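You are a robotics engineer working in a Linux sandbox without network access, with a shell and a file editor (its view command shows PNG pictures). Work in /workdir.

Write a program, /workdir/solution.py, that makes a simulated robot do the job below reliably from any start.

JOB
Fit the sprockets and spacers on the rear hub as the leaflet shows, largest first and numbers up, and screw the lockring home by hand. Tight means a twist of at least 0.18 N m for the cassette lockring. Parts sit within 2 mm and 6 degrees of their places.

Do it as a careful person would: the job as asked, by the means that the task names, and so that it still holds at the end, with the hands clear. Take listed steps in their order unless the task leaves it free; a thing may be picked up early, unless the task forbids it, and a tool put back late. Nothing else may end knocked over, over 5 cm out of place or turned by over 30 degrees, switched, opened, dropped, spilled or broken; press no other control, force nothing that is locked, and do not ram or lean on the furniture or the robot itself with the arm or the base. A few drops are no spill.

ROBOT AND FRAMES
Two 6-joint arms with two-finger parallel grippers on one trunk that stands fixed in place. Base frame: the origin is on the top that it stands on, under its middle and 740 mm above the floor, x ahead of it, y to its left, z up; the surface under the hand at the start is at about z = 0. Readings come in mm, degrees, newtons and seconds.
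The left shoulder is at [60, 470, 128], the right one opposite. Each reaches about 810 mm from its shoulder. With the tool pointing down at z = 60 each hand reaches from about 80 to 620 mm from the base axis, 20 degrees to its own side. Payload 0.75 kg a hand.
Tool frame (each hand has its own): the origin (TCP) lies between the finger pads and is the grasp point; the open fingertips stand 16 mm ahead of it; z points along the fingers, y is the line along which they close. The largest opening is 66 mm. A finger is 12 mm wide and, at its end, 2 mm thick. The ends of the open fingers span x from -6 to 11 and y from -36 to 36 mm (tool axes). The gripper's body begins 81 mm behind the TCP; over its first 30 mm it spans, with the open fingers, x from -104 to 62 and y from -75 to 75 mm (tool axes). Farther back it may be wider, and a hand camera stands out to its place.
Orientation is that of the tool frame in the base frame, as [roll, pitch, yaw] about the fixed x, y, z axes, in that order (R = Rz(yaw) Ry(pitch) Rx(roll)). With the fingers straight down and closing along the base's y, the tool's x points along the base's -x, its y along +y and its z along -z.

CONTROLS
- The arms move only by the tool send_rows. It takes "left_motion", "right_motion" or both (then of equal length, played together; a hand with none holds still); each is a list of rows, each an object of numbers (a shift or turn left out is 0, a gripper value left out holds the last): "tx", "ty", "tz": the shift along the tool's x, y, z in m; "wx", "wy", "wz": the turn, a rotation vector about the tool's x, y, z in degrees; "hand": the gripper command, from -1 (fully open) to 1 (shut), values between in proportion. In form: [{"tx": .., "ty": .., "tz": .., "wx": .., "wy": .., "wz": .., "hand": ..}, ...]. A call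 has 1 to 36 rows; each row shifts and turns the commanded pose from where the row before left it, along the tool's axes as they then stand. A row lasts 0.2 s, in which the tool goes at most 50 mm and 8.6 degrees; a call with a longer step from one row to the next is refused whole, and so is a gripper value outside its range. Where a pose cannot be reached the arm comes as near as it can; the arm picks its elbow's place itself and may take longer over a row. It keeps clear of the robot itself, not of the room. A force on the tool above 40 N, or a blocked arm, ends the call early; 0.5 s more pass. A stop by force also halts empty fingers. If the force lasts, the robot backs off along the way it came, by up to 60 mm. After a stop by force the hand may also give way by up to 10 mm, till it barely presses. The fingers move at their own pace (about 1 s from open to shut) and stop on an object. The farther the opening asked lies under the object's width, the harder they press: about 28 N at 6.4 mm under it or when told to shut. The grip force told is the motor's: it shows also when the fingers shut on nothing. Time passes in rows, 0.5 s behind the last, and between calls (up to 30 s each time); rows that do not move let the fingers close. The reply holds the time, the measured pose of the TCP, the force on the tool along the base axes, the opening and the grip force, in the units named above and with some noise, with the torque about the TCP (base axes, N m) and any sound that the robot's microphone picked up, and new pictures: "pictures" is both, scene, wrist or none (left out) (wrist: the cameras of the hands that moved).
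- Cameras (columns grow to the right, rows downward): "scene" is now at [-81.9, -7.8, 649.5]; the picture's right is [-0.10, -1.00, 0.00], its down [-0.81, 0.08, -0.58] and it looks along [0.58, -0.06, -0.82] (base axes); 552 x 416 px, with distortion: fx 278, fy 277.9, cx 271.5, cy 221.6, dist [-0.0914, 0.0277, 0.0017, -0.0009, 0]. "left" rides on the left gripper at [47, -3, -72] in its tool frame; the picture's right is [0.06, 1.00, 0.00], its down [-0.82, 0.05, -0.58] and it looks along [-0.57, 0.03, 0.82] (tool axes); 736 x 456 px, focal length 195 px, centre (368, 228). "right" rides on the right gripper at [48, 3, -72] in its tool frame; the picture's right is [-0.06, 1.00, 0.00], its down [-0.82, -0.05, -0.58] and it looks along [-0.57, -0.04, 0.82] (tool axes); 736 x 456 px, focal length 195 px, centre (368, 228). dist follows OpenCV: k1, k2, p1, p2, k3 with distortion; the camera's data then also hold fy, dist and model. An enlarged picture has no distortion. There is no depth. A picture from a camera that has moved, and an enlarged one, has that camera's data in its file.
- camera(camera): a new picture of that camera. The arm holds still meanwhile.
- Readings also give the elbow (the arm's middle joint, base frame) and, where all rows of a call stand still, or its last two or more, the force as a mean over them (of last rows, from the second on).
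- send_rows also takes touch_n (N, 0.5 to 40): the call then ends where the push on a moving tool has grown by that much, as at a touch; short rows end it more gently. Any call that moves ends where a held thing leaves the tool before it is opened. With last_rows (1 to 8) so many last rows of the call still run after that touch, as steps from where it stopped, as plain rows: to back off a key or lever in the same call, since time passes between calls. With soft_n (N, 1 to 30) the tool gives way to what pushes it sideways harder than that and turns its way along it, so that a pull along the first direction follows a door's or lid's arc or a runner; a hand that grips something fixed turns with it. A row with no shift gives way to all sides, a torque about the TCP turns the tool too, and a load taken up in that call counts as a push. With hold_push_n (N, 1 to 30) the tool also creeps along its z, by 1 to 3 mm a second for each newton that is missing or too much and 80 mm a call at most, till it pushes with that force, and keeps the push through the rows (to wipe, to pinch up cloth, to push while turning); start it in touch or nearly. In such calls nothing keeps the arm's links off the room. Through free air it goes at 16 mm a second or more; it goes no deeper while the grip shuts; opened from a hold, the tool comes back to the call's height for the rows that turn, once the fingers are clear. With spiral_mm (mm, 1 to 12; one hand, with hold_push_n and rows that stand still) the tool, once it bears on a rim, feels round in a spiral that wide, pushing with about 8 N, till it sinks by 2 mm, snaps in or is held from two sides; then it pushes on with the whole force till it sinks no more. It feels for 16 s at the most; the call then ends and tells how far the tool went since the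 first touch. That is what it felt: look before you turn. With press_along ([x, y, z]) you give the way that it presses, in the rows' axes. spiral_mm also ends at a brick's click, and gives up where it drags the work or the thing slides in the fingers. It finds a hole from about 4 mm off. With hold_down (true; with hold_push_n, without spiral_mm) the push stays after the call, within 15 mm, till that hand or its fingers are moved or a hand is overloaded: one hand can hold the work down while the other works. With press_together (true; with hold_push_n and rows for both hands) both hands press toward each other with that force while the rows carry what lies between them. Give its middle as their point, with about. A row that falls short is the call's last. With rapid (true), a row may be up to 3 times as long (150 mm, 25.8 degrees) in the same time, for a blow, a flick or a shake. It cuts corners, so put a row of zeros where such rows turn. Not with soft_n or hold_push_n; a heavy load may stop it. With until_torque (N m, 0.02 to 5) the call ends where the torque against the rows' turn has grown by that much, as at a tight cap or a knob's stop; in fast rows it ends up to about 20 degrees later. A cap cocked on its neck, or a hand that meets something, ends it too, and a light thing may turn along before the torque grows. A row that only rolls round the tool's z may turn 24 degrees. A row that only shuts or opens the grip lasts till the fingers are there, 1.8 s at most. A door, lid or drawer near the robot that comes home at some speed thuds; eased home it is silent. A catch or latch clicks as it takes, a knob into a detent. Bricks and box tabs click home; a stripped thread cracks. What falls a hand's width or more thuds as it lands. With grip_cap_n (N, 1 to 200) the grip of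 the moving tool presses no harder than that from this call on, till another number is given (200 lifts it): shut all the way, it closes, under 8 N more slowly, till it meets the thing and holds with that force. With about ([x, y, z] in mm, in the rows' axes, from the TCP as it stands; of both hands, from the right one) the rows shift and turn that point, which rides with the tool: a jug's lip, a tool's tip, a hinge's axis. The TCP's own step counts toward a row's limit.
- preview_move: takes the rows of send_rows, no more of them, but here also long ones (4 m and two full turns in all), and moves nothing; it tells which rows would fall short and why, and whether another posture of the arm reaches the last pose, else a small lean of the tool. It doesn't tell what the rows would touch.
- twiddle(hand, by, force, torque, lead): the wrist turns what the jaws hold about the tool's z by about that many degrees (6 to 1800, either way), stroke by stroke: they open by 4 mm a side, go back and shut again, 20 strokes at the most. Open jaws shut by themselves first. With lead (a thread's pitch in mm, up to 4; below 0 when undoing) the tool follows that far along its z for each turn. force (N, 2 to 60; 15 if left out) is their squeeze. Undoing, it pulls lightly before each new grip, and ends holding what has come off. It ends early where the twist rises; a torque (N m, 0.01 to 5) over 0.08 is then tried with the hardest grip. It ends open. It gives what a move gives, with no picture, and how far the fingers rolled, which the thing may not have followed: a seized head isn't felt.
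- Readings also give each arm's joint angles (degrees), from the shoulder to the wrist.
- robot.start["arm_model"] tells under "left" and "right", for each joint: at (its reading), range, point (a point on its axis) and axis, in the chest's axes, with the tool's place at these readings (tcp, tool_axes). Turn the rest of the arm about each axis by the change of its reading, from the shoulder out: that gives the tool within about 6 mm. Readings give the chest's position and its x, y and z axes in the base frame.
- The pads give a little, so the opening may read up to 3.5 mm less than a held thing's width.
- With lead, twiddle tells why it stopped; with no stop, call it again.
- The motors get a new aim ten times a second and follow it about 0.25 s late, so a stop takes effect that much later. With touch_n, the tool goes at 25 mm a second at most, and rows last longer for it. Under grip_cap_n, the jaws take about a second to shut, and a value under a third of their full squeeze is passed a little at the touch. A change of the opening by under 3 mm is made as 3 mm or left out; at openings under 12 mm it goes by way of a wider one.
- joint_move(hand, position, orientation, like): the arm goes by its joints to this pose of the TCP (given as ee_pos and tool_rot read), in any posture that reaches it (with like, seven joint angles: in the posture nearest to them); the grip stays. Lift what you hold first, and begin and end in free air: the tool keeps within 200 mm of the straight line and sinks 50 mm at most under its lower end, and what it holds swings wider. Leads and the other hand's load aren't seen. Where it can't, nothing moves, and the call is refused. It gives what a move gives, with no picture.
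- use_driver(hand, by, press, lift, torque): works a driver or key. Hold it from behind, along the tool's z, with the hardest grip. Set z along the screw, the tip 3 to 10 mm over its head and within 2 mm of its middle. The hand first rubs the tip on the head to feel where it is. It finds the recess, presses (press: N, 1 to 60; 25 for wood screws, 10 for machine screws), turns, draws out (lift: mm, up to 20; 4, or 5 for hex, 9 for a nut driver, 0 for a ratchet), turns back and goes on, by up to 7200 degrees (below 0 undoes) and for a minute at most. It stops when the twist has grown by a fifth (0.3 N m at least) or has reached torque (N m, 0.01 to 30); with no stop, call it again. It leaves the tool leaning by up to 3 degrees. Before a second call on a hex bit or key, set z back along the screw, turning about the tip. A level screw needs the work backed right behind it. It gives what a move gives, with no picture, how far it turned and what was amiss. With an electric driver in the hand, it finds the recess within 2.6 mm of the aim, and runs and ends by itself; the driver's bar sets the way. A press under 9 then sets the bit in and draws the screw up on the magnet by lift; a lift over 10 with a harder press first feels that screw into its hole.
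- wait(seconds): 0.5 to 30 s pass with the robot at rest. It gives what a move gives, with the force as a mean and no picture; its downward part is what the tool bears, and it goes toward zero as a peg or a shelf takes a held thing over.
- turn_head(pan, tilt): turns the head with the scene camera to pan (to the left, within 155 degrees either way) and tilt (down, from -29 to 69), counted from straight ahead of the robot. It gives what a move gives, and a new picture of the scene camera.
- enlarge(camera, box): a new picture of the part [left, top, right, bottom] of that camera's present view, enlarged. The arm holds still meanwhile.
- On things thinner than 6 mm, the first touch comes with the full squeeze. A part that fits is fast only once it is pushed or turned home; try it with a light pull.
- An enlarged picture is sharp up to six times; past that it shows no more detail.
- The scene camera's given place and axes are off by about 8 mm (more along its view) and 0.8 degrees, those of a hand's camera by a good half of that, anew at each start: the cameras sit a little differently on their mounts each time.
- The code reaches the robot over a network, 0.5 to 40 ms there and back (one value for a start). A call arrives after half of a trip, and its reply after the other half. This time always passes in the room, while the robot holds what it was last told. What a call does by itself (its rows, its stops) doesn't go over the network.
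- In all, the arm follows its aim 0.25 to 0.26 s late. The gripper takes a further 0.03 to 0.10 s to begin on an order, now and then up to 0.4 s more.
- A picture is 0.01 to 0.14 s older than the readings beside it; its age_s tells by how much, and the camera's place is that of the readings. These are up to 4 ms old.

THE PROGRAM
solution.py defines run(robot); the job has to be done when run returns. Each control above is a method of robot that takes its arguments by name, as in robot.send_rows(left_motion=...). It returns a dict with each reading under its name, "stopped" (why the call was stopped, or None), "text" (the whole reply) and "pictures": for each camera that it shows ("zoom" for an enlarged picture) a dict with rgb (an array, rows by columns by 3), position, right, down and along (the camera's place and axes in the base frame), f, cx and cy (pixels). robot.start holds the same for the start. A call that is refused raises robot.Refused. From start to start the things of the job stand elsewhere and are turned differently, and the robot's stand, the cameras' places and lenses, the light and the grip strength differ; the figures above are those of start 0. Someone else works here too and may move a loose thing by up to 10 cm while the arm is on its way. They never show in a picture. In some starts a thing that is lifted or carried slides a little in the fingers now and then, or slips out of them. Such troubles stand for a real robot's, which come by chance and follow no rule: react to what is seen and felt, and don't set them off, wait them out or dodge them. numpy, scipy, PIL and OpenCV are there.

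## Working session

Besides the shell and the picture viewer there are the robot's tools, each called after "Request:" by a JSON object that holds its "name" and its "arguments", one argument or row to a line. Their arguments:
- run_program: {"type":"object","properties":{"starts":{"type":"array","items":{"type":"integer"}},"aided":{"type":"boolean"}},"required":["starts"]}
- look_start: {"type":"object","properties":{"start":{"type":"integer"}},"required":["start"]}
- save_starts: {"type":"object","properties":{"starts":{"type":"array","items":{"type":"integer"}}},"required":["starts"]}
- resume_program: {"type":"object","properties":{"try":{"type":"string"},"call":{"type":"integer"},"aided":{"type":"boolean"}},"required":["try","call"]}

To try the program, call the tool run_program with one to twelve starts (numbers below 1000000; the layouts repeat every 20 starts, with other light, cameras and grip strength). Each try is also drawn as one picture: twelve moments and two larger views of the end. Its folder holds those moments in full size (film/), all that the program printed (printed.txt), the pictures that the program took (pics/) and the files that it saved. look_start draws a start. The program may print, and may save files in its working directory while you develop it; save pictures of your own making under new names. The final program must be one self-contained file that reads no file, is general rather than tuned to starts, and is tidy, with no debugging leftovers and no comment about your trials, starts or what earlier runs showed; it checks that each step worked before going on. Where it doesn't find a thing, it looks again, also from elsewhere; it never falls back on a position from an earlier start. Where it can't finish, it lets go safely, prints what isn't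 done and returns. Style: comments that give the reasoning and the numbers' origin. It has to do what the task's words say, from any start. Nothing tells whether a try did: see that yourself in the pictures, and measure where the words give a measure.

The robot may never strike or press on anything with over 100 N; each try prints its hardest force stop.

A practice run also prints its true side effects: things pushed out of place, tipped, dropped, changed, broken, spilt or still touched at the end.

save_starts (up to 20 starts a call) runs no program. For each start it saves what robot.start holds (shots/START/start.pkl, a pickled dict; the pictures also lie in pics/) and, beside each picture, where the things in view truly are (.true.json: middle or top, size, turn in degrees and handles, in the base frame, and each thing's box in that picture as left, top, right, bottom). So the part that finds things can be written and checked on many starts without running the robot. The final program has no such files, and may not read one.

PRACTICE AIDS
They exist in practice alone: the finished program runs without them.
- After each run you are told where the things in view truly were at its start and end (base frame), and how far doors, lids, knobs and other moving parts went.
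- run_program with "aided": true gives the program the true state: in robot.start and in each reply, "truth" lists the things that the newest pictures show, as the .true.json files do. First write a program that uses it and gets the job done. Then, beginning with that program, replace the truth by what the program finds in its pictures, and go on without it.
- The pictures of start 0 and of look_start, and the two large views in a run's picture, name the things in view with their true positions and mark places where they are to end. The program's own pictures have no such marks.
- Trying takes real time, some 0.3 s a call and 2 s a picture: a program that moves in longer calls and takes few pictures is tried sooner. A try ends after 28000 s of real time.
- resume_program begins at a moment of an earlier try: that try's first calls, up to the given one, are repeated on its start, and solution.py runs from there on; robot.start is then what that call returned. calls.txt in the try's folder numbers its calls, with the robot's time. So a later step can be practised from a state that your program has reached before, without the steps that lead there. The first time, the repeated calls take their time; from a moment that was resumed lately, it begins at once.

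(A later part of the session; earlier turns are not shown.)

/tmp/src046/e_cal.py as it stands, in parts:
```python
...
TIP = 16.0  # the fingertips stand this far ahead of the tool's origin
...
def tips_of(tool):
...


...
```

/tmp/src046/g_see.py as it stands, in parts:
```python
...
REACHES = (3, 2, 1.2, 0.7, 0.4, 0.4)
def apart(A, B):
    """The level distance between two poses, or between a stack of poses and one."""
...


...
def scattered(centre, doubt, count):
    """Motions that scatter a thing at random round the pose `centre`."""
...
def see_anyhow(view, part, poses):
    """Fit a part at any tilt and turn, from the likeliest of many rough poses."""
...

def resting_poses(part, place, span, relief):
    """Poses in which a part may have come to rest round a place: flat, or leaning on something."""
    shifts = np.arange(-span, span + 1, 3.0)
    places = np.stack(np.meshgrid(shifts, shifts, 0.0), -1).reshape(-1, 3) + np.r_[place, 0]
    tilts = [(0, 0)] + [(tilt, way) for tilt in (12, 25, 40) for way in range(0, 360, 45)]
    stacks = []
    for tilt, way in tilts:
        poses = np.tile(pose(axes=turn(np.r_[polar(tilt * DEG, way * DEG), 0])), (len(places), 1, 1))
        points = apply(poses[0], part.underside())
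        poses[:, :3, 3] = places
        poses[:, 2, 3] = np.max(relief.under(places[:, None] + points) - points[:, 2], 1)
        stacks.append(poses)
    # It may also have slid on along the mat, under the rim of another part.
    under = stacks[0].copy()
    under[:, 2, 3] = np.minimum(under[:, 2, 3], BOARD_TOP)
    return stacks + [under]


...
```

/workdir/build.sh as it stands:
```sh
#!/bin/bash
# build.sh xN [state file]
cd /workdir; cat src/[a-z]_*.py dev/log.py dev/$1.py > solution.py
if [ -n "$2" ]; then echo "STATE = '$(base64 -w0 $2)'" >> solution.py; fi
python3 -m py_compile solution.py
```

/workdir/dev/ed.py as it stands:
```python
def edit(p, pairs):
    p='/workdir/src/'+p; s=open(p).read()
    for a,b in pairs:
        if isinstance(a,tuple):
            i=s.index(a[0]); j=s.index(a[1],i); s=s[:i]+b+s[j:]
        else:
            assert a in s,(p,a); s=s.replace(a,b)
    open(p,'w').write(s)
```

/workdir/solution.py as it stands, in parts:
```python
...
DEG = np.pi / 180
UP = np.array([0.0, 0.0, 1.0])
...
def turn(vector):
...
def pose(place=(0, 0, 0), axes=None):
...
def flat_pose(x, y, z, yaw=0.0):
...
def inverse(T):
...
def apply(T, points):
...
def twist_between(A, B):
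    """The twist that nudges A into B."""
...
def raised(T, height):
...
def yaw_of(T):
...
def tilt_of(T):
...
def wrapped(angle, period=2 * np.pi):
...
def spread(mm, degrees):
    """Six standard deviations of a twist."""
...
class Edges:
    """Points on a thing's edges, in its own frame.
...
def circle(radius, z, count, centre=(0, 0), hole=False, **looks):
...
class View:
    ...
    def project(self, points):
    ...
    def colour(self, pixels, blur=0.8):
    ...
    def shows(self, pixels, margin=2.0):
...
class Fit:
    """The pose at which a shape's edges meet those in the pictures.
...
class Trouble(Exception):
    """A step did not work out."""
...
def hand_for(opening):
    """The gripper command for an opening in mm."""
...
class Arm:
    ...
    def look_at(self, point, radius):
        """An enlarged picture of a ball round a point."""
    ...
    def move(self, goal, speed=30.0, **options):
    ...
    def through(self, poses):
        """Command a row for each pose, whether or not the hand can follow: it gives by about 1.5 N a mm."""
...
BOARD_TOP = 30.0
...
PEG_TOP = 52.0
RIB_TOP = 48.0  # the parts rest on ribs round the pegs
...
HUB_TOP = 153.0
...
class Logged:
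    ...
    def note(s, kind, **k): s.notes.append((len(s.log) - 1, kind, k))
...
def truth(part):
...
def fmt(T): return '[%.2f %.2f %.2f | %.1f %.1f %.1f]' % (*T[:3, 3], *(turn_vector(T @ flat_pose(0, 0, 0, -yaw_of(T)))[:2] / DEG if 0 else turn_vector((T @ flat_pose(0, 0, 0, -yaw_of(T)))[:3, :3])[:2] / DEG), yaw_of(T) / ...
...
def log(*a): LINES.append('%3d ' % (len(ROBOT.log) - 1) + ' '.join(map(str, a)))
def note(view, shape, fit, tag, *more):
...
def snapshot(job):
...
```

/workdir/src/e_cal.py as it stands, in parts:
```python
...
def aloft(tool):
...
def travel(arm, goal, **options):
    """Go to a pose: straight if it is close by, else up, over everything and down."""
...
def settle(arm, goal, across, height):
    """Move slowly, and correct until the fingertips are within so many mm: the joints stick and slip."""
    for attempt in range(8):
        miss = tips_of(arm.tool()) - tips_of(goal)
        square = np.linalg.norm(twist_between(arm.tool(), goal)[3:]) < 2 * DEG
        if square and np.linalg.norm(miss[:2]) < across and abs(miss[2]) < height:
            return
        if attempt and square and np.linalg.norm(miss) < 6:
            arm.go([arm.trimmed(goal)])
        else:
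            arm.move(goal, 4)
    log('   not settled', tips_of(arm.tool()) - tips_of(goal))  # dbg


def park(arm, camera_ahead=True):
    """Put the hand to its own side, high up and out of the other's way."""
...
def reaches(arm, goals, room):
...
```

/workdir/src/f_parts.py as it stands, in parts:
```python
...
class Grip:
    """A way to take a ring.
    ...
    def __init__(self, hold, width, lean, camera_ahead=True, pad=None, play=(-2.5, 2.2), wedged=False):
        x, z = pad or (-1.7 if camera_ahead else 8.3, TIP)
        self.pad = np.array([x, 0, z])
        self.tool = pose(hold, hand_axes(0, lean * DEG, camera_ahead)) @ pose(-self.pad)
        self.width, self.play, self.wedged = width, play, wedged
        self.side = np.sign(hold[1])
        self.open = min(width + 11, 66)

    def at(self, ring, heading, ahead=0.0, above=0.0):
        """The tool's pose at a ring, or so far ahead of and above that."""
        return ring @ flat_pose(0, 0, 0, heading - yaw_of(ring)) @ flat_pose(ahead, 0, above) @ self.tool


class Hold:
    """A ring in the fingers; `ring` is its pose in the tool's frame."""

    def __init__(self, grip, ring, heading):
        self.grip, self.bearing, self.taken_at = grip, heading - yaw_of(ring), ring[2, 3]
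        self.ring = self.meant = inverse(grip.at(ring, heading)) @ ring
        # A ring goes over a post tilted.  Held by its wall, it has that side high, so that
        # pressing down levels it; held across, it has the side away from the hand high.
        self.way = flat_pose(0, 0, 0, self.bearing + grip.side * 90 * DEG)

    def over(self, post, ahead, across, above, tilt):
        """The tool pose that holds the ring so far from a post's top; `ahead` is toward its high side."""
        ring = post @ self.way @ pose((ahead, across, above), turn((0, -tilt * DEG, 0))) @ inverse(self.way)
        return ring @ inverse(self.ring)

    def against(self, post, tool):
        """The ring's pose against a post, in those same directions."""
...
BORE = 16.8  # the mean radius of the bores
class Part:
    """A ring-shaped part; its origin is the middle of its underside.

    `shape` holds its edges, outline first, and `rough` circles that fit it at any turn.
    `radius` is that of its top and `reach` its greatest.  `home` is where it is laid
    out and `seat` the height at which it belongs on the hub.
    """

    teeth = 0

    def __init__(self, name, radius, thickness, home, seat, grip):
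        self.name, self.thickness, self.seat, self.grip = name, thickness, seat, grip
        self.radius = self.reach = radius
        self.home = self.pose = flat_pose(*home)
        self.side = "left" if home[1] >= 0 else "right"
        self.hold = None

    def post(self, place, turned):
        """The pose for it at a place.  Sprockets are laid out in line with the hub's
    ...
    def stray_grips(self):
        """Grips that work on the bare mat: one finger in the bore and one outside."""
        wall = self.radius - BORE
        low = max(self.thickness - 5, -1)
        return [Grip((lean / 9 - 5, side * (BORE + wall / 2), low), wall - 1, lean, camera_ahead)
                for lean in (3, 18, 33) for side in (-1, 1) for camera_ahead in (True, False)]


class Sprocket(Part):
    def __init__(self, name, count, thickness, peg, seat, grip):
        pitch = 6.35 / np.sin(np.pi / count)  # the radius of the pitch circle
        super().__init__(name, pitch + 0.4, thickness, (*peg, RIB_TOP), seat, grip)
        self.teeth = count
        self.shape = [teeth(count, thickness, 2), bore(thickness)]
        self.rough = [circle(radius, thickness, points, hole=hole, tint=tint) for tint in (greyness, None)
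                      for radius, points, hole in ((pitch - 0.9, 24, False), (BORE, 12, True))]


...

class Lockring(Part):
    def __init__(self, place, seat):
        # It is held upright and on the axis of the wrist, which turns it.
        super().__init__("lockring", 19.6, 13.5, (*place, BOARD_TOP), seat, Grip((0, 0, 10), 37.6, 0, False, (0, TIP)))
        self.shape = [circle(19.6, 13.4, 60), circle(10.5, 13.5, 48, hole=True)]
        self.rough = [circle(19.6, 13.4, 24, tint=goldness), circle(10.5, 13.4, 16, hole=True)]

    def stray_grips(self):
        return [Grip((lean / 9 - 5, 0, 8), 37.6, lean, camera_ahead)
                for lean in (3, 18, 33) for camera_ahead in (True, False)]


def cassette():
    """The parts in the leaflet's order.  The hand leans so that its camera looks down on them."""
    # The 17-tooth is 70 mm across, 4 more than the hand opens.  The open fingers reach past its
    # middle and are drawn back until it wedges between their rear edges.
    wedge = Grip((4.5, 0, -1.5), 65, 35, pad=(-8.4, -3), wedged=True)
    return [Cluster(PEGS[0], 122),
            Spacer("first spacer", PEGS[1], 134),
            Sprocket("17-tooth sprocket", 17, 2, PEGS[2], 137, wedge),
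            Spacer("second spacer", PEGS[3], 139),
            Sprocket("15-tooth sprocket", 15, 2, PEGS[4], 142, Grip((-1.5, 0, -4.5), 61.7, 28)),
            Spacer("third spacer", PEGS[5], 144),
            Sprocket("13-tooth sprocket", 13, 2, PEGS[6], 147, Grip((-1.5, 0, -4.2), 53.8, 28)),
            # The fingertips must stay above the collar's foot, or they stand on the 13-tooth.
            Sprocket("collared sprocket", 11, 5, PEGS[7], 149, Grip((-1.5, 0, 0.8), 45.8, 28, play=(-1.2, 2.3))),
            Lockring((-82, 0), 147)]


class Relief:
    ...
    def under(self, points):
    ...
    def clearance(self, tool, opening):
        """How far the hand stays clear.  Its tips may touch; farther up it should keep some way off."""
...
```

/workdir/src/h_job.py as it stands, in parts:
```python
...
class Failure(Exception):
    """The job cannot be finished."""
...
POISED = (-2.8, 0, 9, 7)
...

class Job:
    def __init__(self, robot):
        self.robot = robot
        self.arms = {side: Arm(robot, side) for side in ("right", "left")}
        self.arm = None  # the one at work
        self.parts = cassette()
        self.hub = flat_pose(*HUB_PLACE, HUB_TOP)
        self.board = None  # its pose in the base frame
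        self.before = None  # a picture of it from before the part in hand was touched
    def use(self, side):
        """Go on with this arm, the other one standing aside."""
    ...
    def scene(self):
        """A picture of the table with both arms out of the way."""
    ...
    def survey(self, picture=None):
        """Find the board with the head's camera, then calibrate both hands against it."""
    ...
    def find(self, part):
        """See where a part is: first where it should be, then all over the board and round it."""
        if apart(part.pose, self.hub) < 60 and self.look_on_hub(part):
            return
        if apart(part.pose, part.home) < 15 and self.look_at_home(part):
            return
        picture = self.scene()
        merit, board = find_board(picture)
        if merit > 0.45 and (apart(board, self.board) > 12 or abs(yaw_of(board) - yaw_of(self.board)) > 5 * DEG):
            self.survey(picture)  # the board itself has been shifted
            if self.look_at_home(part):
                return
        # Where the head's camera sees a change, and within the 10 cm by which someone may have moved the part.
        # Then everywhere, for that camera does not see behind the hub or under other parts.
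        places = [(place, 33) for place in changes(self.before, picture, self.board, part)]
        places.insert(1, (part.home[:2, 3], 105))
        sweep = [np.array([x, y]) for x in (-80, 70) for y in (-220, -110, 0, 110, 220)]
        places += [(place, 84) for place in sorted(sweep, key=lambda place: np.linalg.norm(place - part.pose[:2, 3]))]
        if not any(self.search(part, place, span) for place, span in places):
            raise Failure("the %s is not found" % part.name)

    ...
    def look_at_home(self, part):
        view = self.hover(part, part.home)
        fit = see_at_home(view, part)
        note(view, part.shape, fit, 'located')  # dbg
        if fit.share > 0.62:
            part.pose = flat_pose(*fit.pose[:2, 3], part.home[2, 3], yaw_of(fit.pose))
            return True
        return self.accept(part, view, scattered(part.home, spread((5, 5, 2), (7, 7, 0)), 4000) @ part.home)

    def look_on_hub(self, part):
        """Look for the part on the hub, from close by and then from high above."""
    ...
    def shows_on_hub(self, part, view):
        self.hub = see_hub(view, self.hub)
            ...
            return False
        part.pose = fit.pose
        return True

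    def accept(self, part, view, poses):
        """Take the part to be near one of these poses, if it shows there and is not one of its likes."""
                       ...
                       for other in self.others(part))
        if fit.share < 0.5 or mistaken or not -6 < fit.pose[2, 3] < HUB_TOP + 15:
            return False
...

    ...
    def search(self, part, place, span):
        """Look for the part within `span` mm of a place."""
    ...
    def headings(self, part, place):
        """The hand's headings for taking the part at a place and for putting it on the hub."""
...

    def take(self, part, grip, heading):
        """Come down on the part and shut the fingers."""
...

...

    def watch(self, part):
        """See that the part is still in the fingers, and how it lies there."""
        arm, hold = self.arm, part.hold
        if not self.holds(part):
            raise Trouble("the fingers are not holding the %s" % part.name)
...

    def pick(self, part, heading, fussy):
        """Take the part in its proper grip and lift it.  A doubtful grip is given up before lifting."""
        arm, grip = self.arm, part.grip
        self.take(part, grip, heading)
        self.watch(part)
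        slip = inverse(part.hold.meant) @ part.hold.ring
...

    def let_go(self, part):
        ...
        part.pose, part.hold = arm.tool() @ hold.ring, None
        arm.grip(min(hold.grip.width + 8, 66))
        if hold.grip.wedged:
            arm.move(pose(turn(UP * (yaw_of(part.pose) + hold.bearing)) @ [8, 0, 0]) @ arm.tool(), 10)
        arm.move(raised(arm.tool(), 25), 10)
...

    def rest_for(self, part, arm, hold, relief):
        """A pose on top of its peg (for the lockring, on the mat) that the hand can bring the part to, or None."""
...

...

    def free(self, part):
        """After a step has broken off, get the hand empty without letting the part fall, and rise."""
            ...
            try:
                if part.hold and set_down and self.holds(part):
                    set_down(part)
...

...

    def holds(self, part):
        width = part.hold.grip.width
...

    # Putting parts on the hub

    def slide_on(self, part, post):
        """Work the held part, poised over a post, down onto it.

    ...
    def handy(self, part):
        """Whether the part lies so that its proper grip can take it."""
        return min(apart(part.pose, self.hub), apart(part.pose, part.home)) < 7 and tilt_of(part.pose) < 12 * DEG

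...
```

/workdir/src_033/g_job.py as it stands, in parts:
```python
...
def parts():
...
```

View /tmp/a.png

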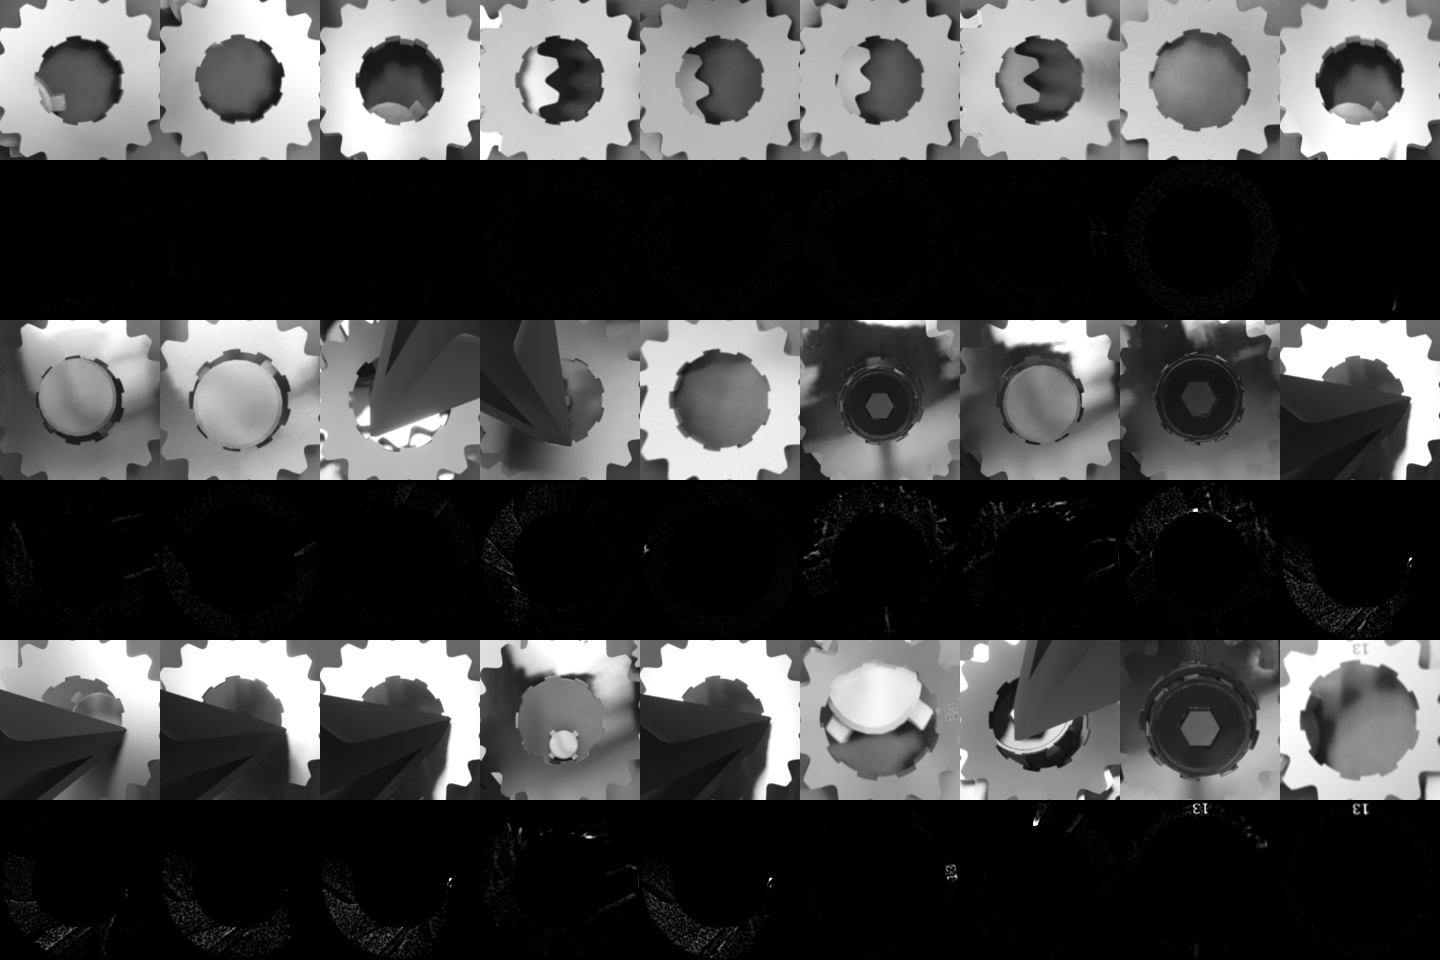

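```bash
cd /workdir && cat > /tmp/e2.py <<'EOF'
exec(open('/workdir/dev/ed.py').read())
edit('e_cal.py', [
("""        if attempt and square and np.linalg.norm(miss) < 6:
""", """        if attempt and arm.force[2] > 9:
            break  # the fingers rest on something
        if attempt and square and np.linalg.norm(miss) < 6:
"""),
("tips_of(arm.tool()) - tips_of(goal))  # dbg", "tips_of(arm.tool()) - tips_of(goal), arm.force)  # dbg"),
])
edit('f_parts.py', [
("""        return ring @ flat_pose(0, 0, 0, heading - yaw_of(ring)) @ flat_pose(ahead, 0, above) @ self.tool
""", '''        return ring @ flat_pose(0, 0, 0, heading - yaw_of(ring)) @ flat_pose(ahead, 0, above) @ self.tool

    def release(self, arm, above):
        """Open the fingers and take them off the ring."""
        arm.grip(min(self.width + 8, 66))
        for way in [(8, 0, 0)] * self.wedged + [(0, 0, above)]:
            arm.move(arm.tool() @ inverse(self.tool) @ pose(way) @ self.tool, 10)

    def fingers(self, tool):
        """Points on the ends of the open fingers."""
        return apply(tool, [(3, side * self.open / 2, z) for side in (-1, 1) for z in (TIP, self.pad[2])])
'''),
("""    out and `seat` the height at which it belongs on the hub.
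    \"\"\"

    teeth = 0
""", '''    out and `seat` the height at which it belongs on the hub.  `boss` is how far a collar
    or thread stands out under its rim.  If it lies upside down, `flipped` is set and
    `pose` is the one that puts the rim where it is.
    """

    teeth = boss = 0
'''),
("""        self.hold = None

    def post(""", """        self.hold, self.strayed, self.flipped = None, False, False

    def reversal(self):
        \"\"\"The motion that turns it over and leaves its rim in place.\"\"\"
        return pose(UP * (self.thickness + self.boss), np.diag([-1, 1, -1]))

    def post("""),
('''        """Grips that work on the bare mat: one finger in the bore and one outside."""
        wall = self.radius - BORE
        low = max(self.thickness - 5, -1)
        return [Grip((lean / 9 - 5, side * (BORE + wall / 2), low), wall - 1, lean, camera_ahead)
                for lean in (3, 18, 33) for side in (-1, 1) for camera_ahead in (True, False)]
''', '''        """Grips with one finger in the bore and one outside; the shallower ones work on the bare mat."""
        wall = self.radius - BORE
        return [Grip((lean / 9 - 5, side * (BORE + wall / 2), low), wall - 1, lean, camera_ahead)
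                for low in {self.thickness - 5, max(self.thickness - 5, -1)}
                for lean in (3, 18, 33) for side in (-1, 1) for camera_ahead in (True, False)]
'''),
("""    def __init__(self, name, count, thickness, peg, seat, grip):
""", """    def __init__(self, name, count, thickness, peg, seat, grip, boss=0):
"""),
("        self.teeth = count\n", "        self.teeth, self.boss = count, boss\n"),
("Grip((-1.5, 0, 0.8), 45.8, 28, play=(-1.2, 2.3)))", "Grip((-1.5, 0, 0.8), 45.8, 28, play=(-1.2, 2.3)), 3)"),
("""class Lockring(Part):
""", """class Lockring(Part):
    boss = 7

"""),
])
edit('g_see.py', [
("def resting_poses(", '''def see_number(view, part):
    """How plainly a number shows on a sprocket's face, its angle from where it belongs, and how much is in view."""
    root = part.radius - 4.5  # just inside the gaps between the teeth
    x, y = np.meshgrid(*[np.arange(-root, root, 0.25)] * 2)
    face = (np.hypot(x, y) > 18.4) & (np.hypot(x, y) < root)
    pixels = view.project(apply(part.pose, np.dstack([x, y, part.thickness + 0 * x])))
    seen = face & view.shows(pixels)
    light = (seen * np.log(view.colour(pixels).mean(-1) + 10)).astype(np.float32)
    # Its strokes are dark and under 1.5 mm wide, and it fills some 5 mm square, toward -x.
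    strokes = seen * cv2.morphologyEx(light, cv2.MORPH_BLACKHAT, np.ones((7, 7)))
    plainness = cv2.blur(np.clip(strokes - 0.04, 0, 0.2), (20, 20))
    at = np.unravel_index(plainness.argmax(), plainness.shape)
    return plainness[at], np.arctan2(-y[at], -x[at]), seen.sum() / face.sum()


def see_side(view, part):
    """Tell which side of a part is up, if the picture shows it.  A number also tells its turn."""
    if part.boss:
        outline, hole = part.shape
        shapes = part.shape, [outline, Edges(hole.points + UP * part.boss, hole.along)]
        upright, flipped = (Fit([(view, shape)], part.pose, spread(2, 3), REACHES[2:]) for shape in shapes)
        note(view, shapes[0], upright, 'upright', upright.found); note(view, shapes[1], flipped, 'flipped', flipped.found)  # dbg
        if abs(upright.found - flipped.found) > 0.2 * len(hole.points):
            part.flipped = flipped.found > upright.found
    elif part.teeth and not isinstance(part, Cluster):
        plainness, angle, in_view = see_number(view, part)
        log('  number %.3f at %.0f, in view %.2f' % (plainness, angle / DEG, in_view))  # dbg
        # A number scores 0.03 to 0.13, a blank face under 0.01.
        if plainness > 0.02:
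            part.flipped = False
            part.pose = part.pose @ flat_pose(0, 0, 0, angle - wrapped(angle, 2 * np.pi / part.teeth))
        elif in_view > 0.95:
            part.flipped = True


def resting_poses('''),
])
edit('h_job.py', [
("""        if apart(part.pose, self.hub) < 60 and self.look_on_hub(part):
            return
        if apart(part.pose, part.home) < 15 and self.look_at_home(part):
            return
""", """        if part.pose[2, 3] > 100:
            found = apart(part.pose, self.hub) < 60 and self.look_on_hub(part)
        elif apart(part.pose, part.home) < 15:
            found = self.look_at_home(part)
        else:
            found = self.search(part, part.pose[:2, 3], 15)
        if found:
            return
"""),
("""            part.pose = flat_pose(*fit.pose[:2, 3], part.home[2, 3], yaw_of(fit.pose))
            return True
""", """            part.pose = flat_pose(*fit.pose[:2, 3], part.home[2, 3], yaw_of(fit.pose))
            if part.strayed:
                see_side(view, part)
            return True
"""),
("""        part.pose = fit.pose
        return True

    def overlook(""", """        part.pose, part.strayed = fit.pose, True
        if part.pose[2, 3] < 100:
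            see_side(view, part)
        return True

    def overlook("""),
("not -6 < fit.pose[2, 3] < HUB_TOP + 15", "not -6 - part.boss < fit.pose[2, 3] < HUB_TOP + 15"),
(("        arm.grip(min(hold.grip.width + 8, 66))\n        if hold.grip.wedged:\n            arm.move(pose(", "        if hold.grip.wedged:\n            # The fingers cannot"),
"        hold.grip.release(arm, 25)\n"),
(("    def rest_for(", "    def free("), '''    def rests(self, part, relief):
        """Where the part can be set down: on its peg or in its place, or else on a free patch of the mat."""
        patch = np.vstack([circle(radius, 0, 24).points for radius in (part.reach + 5, part.reach / 2)])
        places = [np.array([x, y, BOARD_TOP]) for x in range(-100, 101, 20) for y in range(-240, 241, 20)]
        free = [place for place in places if np.all(relief.under(place + patch) == BOARD_TOP)]
        own = np.r_[part.home[:2, 3], PEG_TOP if part.home[2, 3] == RIB_TOP else BOARD_TOP]
        return [own] + sorted(free, key=lambda place: np.linalg.norm(place - own))

    @staticmethod
    def rest_for(part, arm, hold, relief, places, margin):
        """The first pose at one of these places that the hand can bring the part to, with so many mm and degrees to spare."""
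        for place, heading in itertools.product(places, sorted(range(-188, 172, 30), key=abs)):
            post = flat_pose(*place, heading * DEG - hold.bearing)
            if part.teeth and place[2] == PEG_TOP:
                if heading != -8:
                    continue
                post = flat_pose(*place)
            tool = hold.over(post, 0, 0, 3, 0)
            if (relief.clearance(tool, hold.grip.width + 8) > margin - 3
                    and reaches(arm, [tool, aloft(hold.over(post, 0, 0, 0, 7))], margin * DEG)):
                return post
        return None

    def put_back(self, part):
        """Set the held part down in its own place, or as near to that as this hand can."""
        arm, hold, relief = self.arm, part.hold, self.relief(part)
        own, *free = self.rests(part, relief)
        # It may have swung too far in the fingers to be levelled; setting it down then swings it back.
        as_seen, as_meant = hold.ring, pose(hold.ring[:3, 3], hold.meant[:3, :3])
        for places, hold.ring in itertools.product(([own], free), (as_seen, as_meant)):
            post = self.rest_for(part, arm, hold, relief, places, 1)
            if post is not None:
                break
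        else:
            hold.ring = as_seen
            raise Trouble("the %s cannot be set down" % part.name)
        travel(arm, hold.over(post, 0, 0, 25, 0))
        if hold.ring is as_seen:
            self.watch(part)
        # Upside down, its rim is its lowest part.  Where a finger is in the bore, that may be lower still.
        lowest = part.boss * part.flipped
        if hold.grip.side:
            lowest = min(lowest, (inverse(hold.ring) @ np.r_[hold.grip.pad, 1])[2])
        if post[2, 3] < PEG_TOP:
            arm.move(hold.over(post, 0, 0, 6 - lowest, 0), 5)
            arm.through([hold.over(post, 0, 0, above - lowest, 0) for above in np.linspace(5, -2, 6)])
        elif hold.grip.side and not isinstance(part, Cluster):
            # That finger would stand on the peg; the bore is 4 mm wider and drops over it by itself.
            settle(arm, hold.over(post, 0, 0, 1 - lowest, 0), 0.7, 1.0)
        else:
            post = raised(post, -lowest)
            arm.move(hold.over(post, *POISED), 5)
            self.slide_on(part, post)
        log('  put back', fmt(post), fmt(hold.against(post, arm.tool())))  # dbg
        self.let_go(part)

    def stray_grip(self, part):
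        """The arm, grip and heading that clear the surroundings best, and if may be let the part be brought home."""
        relief = self.relief(part)

        def merit(grip, heading):
            clear = min(relief.clearance(grip.at(part.pose, heading, 0, above), grip.open) for above in (0, 10, 25))
            lean = tilt_of(grip.at(part.pose, heading) @ pose(axes=np.diag([1, -1, -1])))
            return min(clear, 1.0) - lean + 0.2 * grip.depth
        grips = [part.grip] if part.flipped and apart(part.pose, part.home) < 4 else part.stray_grips()
        choices = [(merit(grip, heading), grip, heading) for grip in grips for heading in np.arange(0, 360, 15) * DEG]
        choices = sorted((choice for choice in choices if choice[0] > -4), key=lambda choice: -choice[0])
        # A part that is to be turned over changes hands, so there the other hand goes first.
        sides = self.sides(part.side)[::-1 if part.flipped else 1]
        own = self.rests(part, relief)[:1]
        for homeward, (worth, grip, heading), side in itertools.product((not part.flipped, False), choices, sides):
            arm, goals = self.arms[side], [grip.at(part.pose, heading), aloft(grip.at(part.pose, heading, 0, 30))]
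            if reaches(arm, goals, 5 * DEG) and not (
                    homeward and self.rest_for(part, arm, Hold(grip, part.pose, heading), relief, own, 6) is None):
                log('  stray grip', side, fmt(grip.tool), 'heading %.0f merit %.1f' % (heading / DEG, worth), homeward)  # dbg
                return arm, grip, heading
        raise Failure("the %s lies where the hand cannot take it" % part.name)

    def meeting(self, part, taker):
        """Where the hand can hold the part on edge between the arms, and the taker's grip and heading there."""
        giver, hold, relief = self.arm, part.hold, self.relief(part)
        own = self.rests(part, relief)[:1]
        grips = [grip for grip in part.stray_grips() if grip.depth == max(grip.depth for grip in part.stray_grips())]
        choices = []
        for slope, spin in itertools.product((90, 60, 120), range(0, 360, 30)):
            axes = turn((-taker.sign * slope * DEG, 0, 0)) @ turn(UP * spin * DEG)
            ring = inverse(self.board) @ pose((300, 0, 300), axes)
            giving = ring @ inverse(hold.ring @ part.reversal())
            if not reaches(giver, [giving, pose(-60 * ring[:3, 2]) @ giving], 10 * DEG):
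                continue
            for grip, heading in itertools.product(grips, np.arange(0, 360, 30) * DEG):
                gaps = np.linalg.norm(hold.grip.fingers(giving)[:, None] - grip.fingers(grip.at(ring, heading)), axis=-1)
                # A finger is 12 mm wide.
                if gaps.min() > 19 and reaches(taker, [grip.at(ring, heading, 0, above) for above in (0, 90)], 10 * DEG):
                    choices.append((giving, grip, heading))
                    if self.rest_for(part, taker, Hold(grip, ring, heading), relief, own, 6) is not None:
                        return choices[-1]
            if len(choices) > 60:
                break
        if not choices:
            raise Trouble("the hands cannot meet")
        return choices[0]

    def turn_over(self, part):
        """Pass a part that is held upside down to the other hand, which takes it from its other side."""
        giver, given = self.arm, part.hold
        taker, = (arm for arm in self.arms.values() if arm is not giver)
        giving, grip, heading = self.meeting(part, taker)
        travel(giver, giving)
        self.watch(part)
        ring, idle = giver.tool() @ given.ring @ part.reversal(), (taker, grip)
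        log('  meeting', fmt(ring), giver.q / DEG, fmt(grip.tool))  # dbg
        try:
            travel(taker, grip.at(ring, heading, 0, 90), hand=hand_for(grip.open))
            taker.move(grip.at(ring, heading, 0, 35), 15)
            view = taker.look_at(ring[:3, 3], part.reach + 15)
            fit = see_anyhow(view, part, scattered(ring, spread(4, (5, 5, 0)), 4000) @ ring)
            note(view, part.shape, fit, 'offered', twist_between(ring, fit.pose) / spread(1, 1), taker.q / DEG)  # dbg
            if fit.share < 0.45:
                raise Trouble("the other hand does not see the %s" % part.name)
            part.pose, part.flipped = fit.pose, False
            see_side(view, part)
            if part.flipped:
                part.flipped = False
                raise Trouble("the other side of the %s is not its top either" % part.name)
            taken = take(taker, part, grip, heading)
            log('  passed', taker.opening, taker.force, giver.force)  # dbg
            if not taken.holds(taker):
                part.flipped = True
                raise Trouble("the other hand has missed the %s" % part.name)
            self.arm, part.hold, idle = taker, taken, (giver, given.grip)
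            taken.taken_at = 0.0
        finally:
            idle[1].release(idle[0], 60)
            park(idle[0])
        self.watch(part)

    def fetch(self, part):
        """Bring a part that has strayed back to its place, where it can be taken in the proper grip."""
        for _ in range(3):
            arm, grip, heading = self.stray_grip(part)
            self.use(arm.side)
            travel(arm, grip.at(part.pose, heading, 0, 30), hand=hand_for(grip.open))
            before = part.pose
            poses = scattered(before, spread(3, (10, 10, 0)), 4000) @ before
            if not self.accept(part, arm.look_at(before[:3, 3], part.reach + 12), poses):
                raise Trouble("the %s is not where it seemed to be" % part.name)
            change = inverse(before) @ part.pose
            if np.linalg.norm(change[:3, 3]) < 4 and tilt_of(change) < 6 * DEG:
                break
        part.hold = take(arm, part, grip, heading)
        log('  taken', arm.opening, arm.force, fmt(inverse(grip.at(part.pose, heading)) @ arm.tool()))  # dbg
        arm.move(grip.at(part.pose, heading, 0, 25), 10)
        self.watch(part)
        if part.flipped:
            self.turn_over(part)
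        self.put_back(part)

'''),
(("    def take(self, part, grip, heading):", "    def watch("), ""),
("        self.take(part, grip, heading)\n", "        part.hold = take(arm, part, grip, heading)\n"),
(("    def holds(self, part):", "    # Putting parts on the hub"), ""),
("if not self.holds(part):", "if not hold.holds(arm):"),
("set_down and self.holds(part)", "set_down and part.hold.holds(self.arm)"),
("class Job:", '''def take(arm, part, grip, heading):
    """Come down on the part and shut the fingers."""
    def at(ahead, above):
        return grip.at(part.pose, heading, ahead, above)
    if grip.wedged:
        settle(arm, at(7, 22), 1.0, 3)
        settle(arm, at(7, 0), 1.2, 1.2)
        arm.through([at(ahead, 0) for ahead in np.linspace(6, -2.5, 8)])
    else:
        settle(arm, at(0, 11), 1.0, 3)
        settle(arm, at(0, 0), 1.2, 1.0)
    arm.grip(0)
    hold = Hold(grip, part.pose, heading)
    hold.ring = inverse(arm.tool()) @ part.pose
    return hold


class Job:'''),
("        return min(apart(part.pose, self.hub), apart(part.pose, part.home)) < 7 and tilt_of(part.pose) < 12 * DEG",
 "        near = min(apart(part.pose, self.hub), apart(part.pose, part.home)) < 7\n        return near and tilt_of(part.pose) < 12 * DEG and not part.flipped"),
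])
edit('f_parts.py', [
("""    def over(self, post, ahead""", '''    def holds(self, arm):
        """Whether the fingers stand as far apart as they should with the ring between them."""
        return abs(arm.opening - self.grip.width) < min(4.0, 0.6 * self.grip.width)

    def over(self, post, ahead'''),
("        self.side = np.sign(hold[1])\n", "        self.side, self.depth = np.sign(hold[1]), -hold[2]\n"),
])
EOF
python3 /tmp/e2.py && cat > dev/x24.py <<'EOF'
def true_pose(part, job):
    job.scene(); return truth(part)
def experiment(robot):
    job = Job(robot); job.survey(robot.start["pictures"]["scene"]); job.before = job.scene()
    open('state.pkl', 'wb').write(snapshot(job)); log('STATE')
    for k in ORDER:
        part = job.parts[k]; log('== ', part.name)
        job.before = job.scene()
        try:
            job.find(part)
            first, second = job.headings(part, part.pose)
            travel(job.arm, part.grip.at(part.pose, first, 0, 28), hand=hand_for(part.grip.open))
            job.pick(part, first, False)
            real = globals()['see_side']
            def fake(view, part): real(view, part); part.flipped = False
            globals()['see_side'] = fake
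            try: job.turn_over(part)
            finally: globals()['see_side'] = real
            part.flipped = True
            rests = job.rests
            if k != 6: job.rests = lambda p, r: rests(p, r)[1:]
            try: job.put_back(part)
            finally: del job.rests
            part.flipped = False; part.strayed = True
            log('LAID', fmt(part.pose), true_pose(part, job))
        except Trouble as t:
            log('TROUBLE', t, truth(part)); job.free(part)
        try:
            for n in range(5):
                try:
                    job.find(part); log('FOUND', fmt(part.pose), part.flipped, truth(part))
                    if apart(part.pose, part.home) < 7 and job.handy(part): log('RECOVERED', true_pose(part, job)); break
                    job.fetch(part)
                except Trouble as t:
                    log('TROUBLE', t, truth(part)); job.free(part)
        except Failure as f: log('GAVE UP', f, true_pose(part, job))
    job.use(None)
ORDER = (4, 7, 8, 6, 2)
EOF
./build.sh x24 && python3 -m pyflakes solution.py 2>/dev/null | head; grep -n "depth" src/*.py | head -20
```

```text
src/d_models.py:27:        depth = np.interp(np.abs(u - np.round(u)), [0, .06, .12, .18, .25, .32, .38, .44, .5],
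src/d_models.py:29:        return np.c_[polar(tip - depth, (u / count - 0.25) * 2 * np.pi), z + 0 * u]
src/f_parts.py:20:        self.side, self.depth = np.sign(hold[1]), -hold[2]
src/h_job.py:259:        log('   grip: depth %.1f tilt %.1f' % (slip[2, 3], tilt_of(slip) / DEG), arm.opening)  # dbg
src/h_job.py:348:            return min(clear, 1.0) - lean + 0.2 * grip.depth
src/h_job.py:367:        grips = [grip for grip in part.stray_grips() if grip.depth == max(grip.depth for grip in part.stray_grips())]
src/h_job.py:500:        depth = -7
src/h_job.py:503:            x, y, z = press([(x + 1, y, depth + 1, 0), (x, y + stir, depth + 0.5, 0), (x - stir, y, depth, 0),
src/h_job.py:504:                             (x, y - stir, depth, 0), (x, y, depth, 0)], [4, 3, 3, 3, 2])
src/h_job.py:509:                depth -= 4
```

```bash
cd /workdir && cat > /tmp/e3.py <<'EOF'
exec(open('/workdir/dev/ed.py').read())
edit('h_job.py', [
("            return min(clear, 1.0) - lean + 0.2 * grip.depth\n", "            return min(clear, 1.0) - lean + 0.2 * grip.depth if clear > -3.5 else -np.inf\n"),
("if choice[0] > -4), key", "if choice[0] > -np.inf), key"),
])
EOF
python3 /tmp/e3.py && ./build.sh x24
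```

```text
(no output)
```

Request:
{"name": "run_program", "arguments": {
  "starts": [2],
  "aided": true
}}

```text
start 2: the program ran to its end; ended at 910 s after 364 calls; force stops 0; side effects: none; picture: runs/052_start2/film.png
truly, at the start (base frame, mm): sprocket cluster middle [285.0, 195.0, 54.0], turned -90.0 degrees; spacer ring middle [160.0, 245.0, 50.0], turned -90.0 degrees; seventeen-tooth sprocket middle [300.0, -195.0, 49.0], turned -90.0 degrees; spacer ring middle [160.0, 177.0, 50.0], turned -90.0 degrees; fifteen-tooth sprocket middle [175.0, -95.0, 49.0], turned -90.0 degrees; spacer ring middle [160.0, 109.0, 50.0], turned -90.0 degrees; thirteen-tooth sprocket middle [295.0, -90.0, 49.0], turned -90.0 degrees; collared sprocket middle [175.0, -190.0, 51.0], turned -90.0 degrees; cassette lockring middle [158.0, 20.0, 37.0], turned -90.0 degrees; rear hub middle [270.0, 20.0, 92.0], turned -90.0 degrees; cassette leaflet middle [515.0, 39.0, 133.0], turned -98.0 degrees; cassette work board middle [240.0, 20.0, 26.0], turned -90.0 degrees
truly, at the end (base frame, mm): sprocket cluster middle [285.0, 195.0, 54.0], turned -90.0 degrees; spacer ring middle [160.0, 245.0, 50.0], turned -90.0 degrees; seventeen-tooth sprocket middle [121.0, 96.0, 66.0], turned -15.0 degrees; spacer ring middle [160.0, 177.0, 50.0], turned -90.0 degrees; fifteen-tooth sprocket middle [176.0, -94.0, 49.0], turned -90.0 degrees; spacer ring middle [160.0, 109.0, 50.0], turned -90.0 degrees; thirteen-tooth sprocket middle [296.0, -89.0, 49.0], turned -90.0 degrees; collared sprocket middle [172.0, -191.0, 52.0], turned -91.0 degrees; cassette lockring middle [159.0, 20.0, 37.0], turned -100.0 degrees; rear hub middle [270.0, 20.0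, 92.0], turned -90.0 degrees; cassette work board middle [240.0, 20.0, 26.0], turned -90.0 degrees; cassette leaflet middle [515.0, 39.0, 133.0], turned -98.0 degrees; abrasives box middle [560.0, 505.0, 35.0], turned -86.0 degrees; spares tin middle [560.0, -465.0, 28.0], turned -96.0 degrees
364 DONE
```

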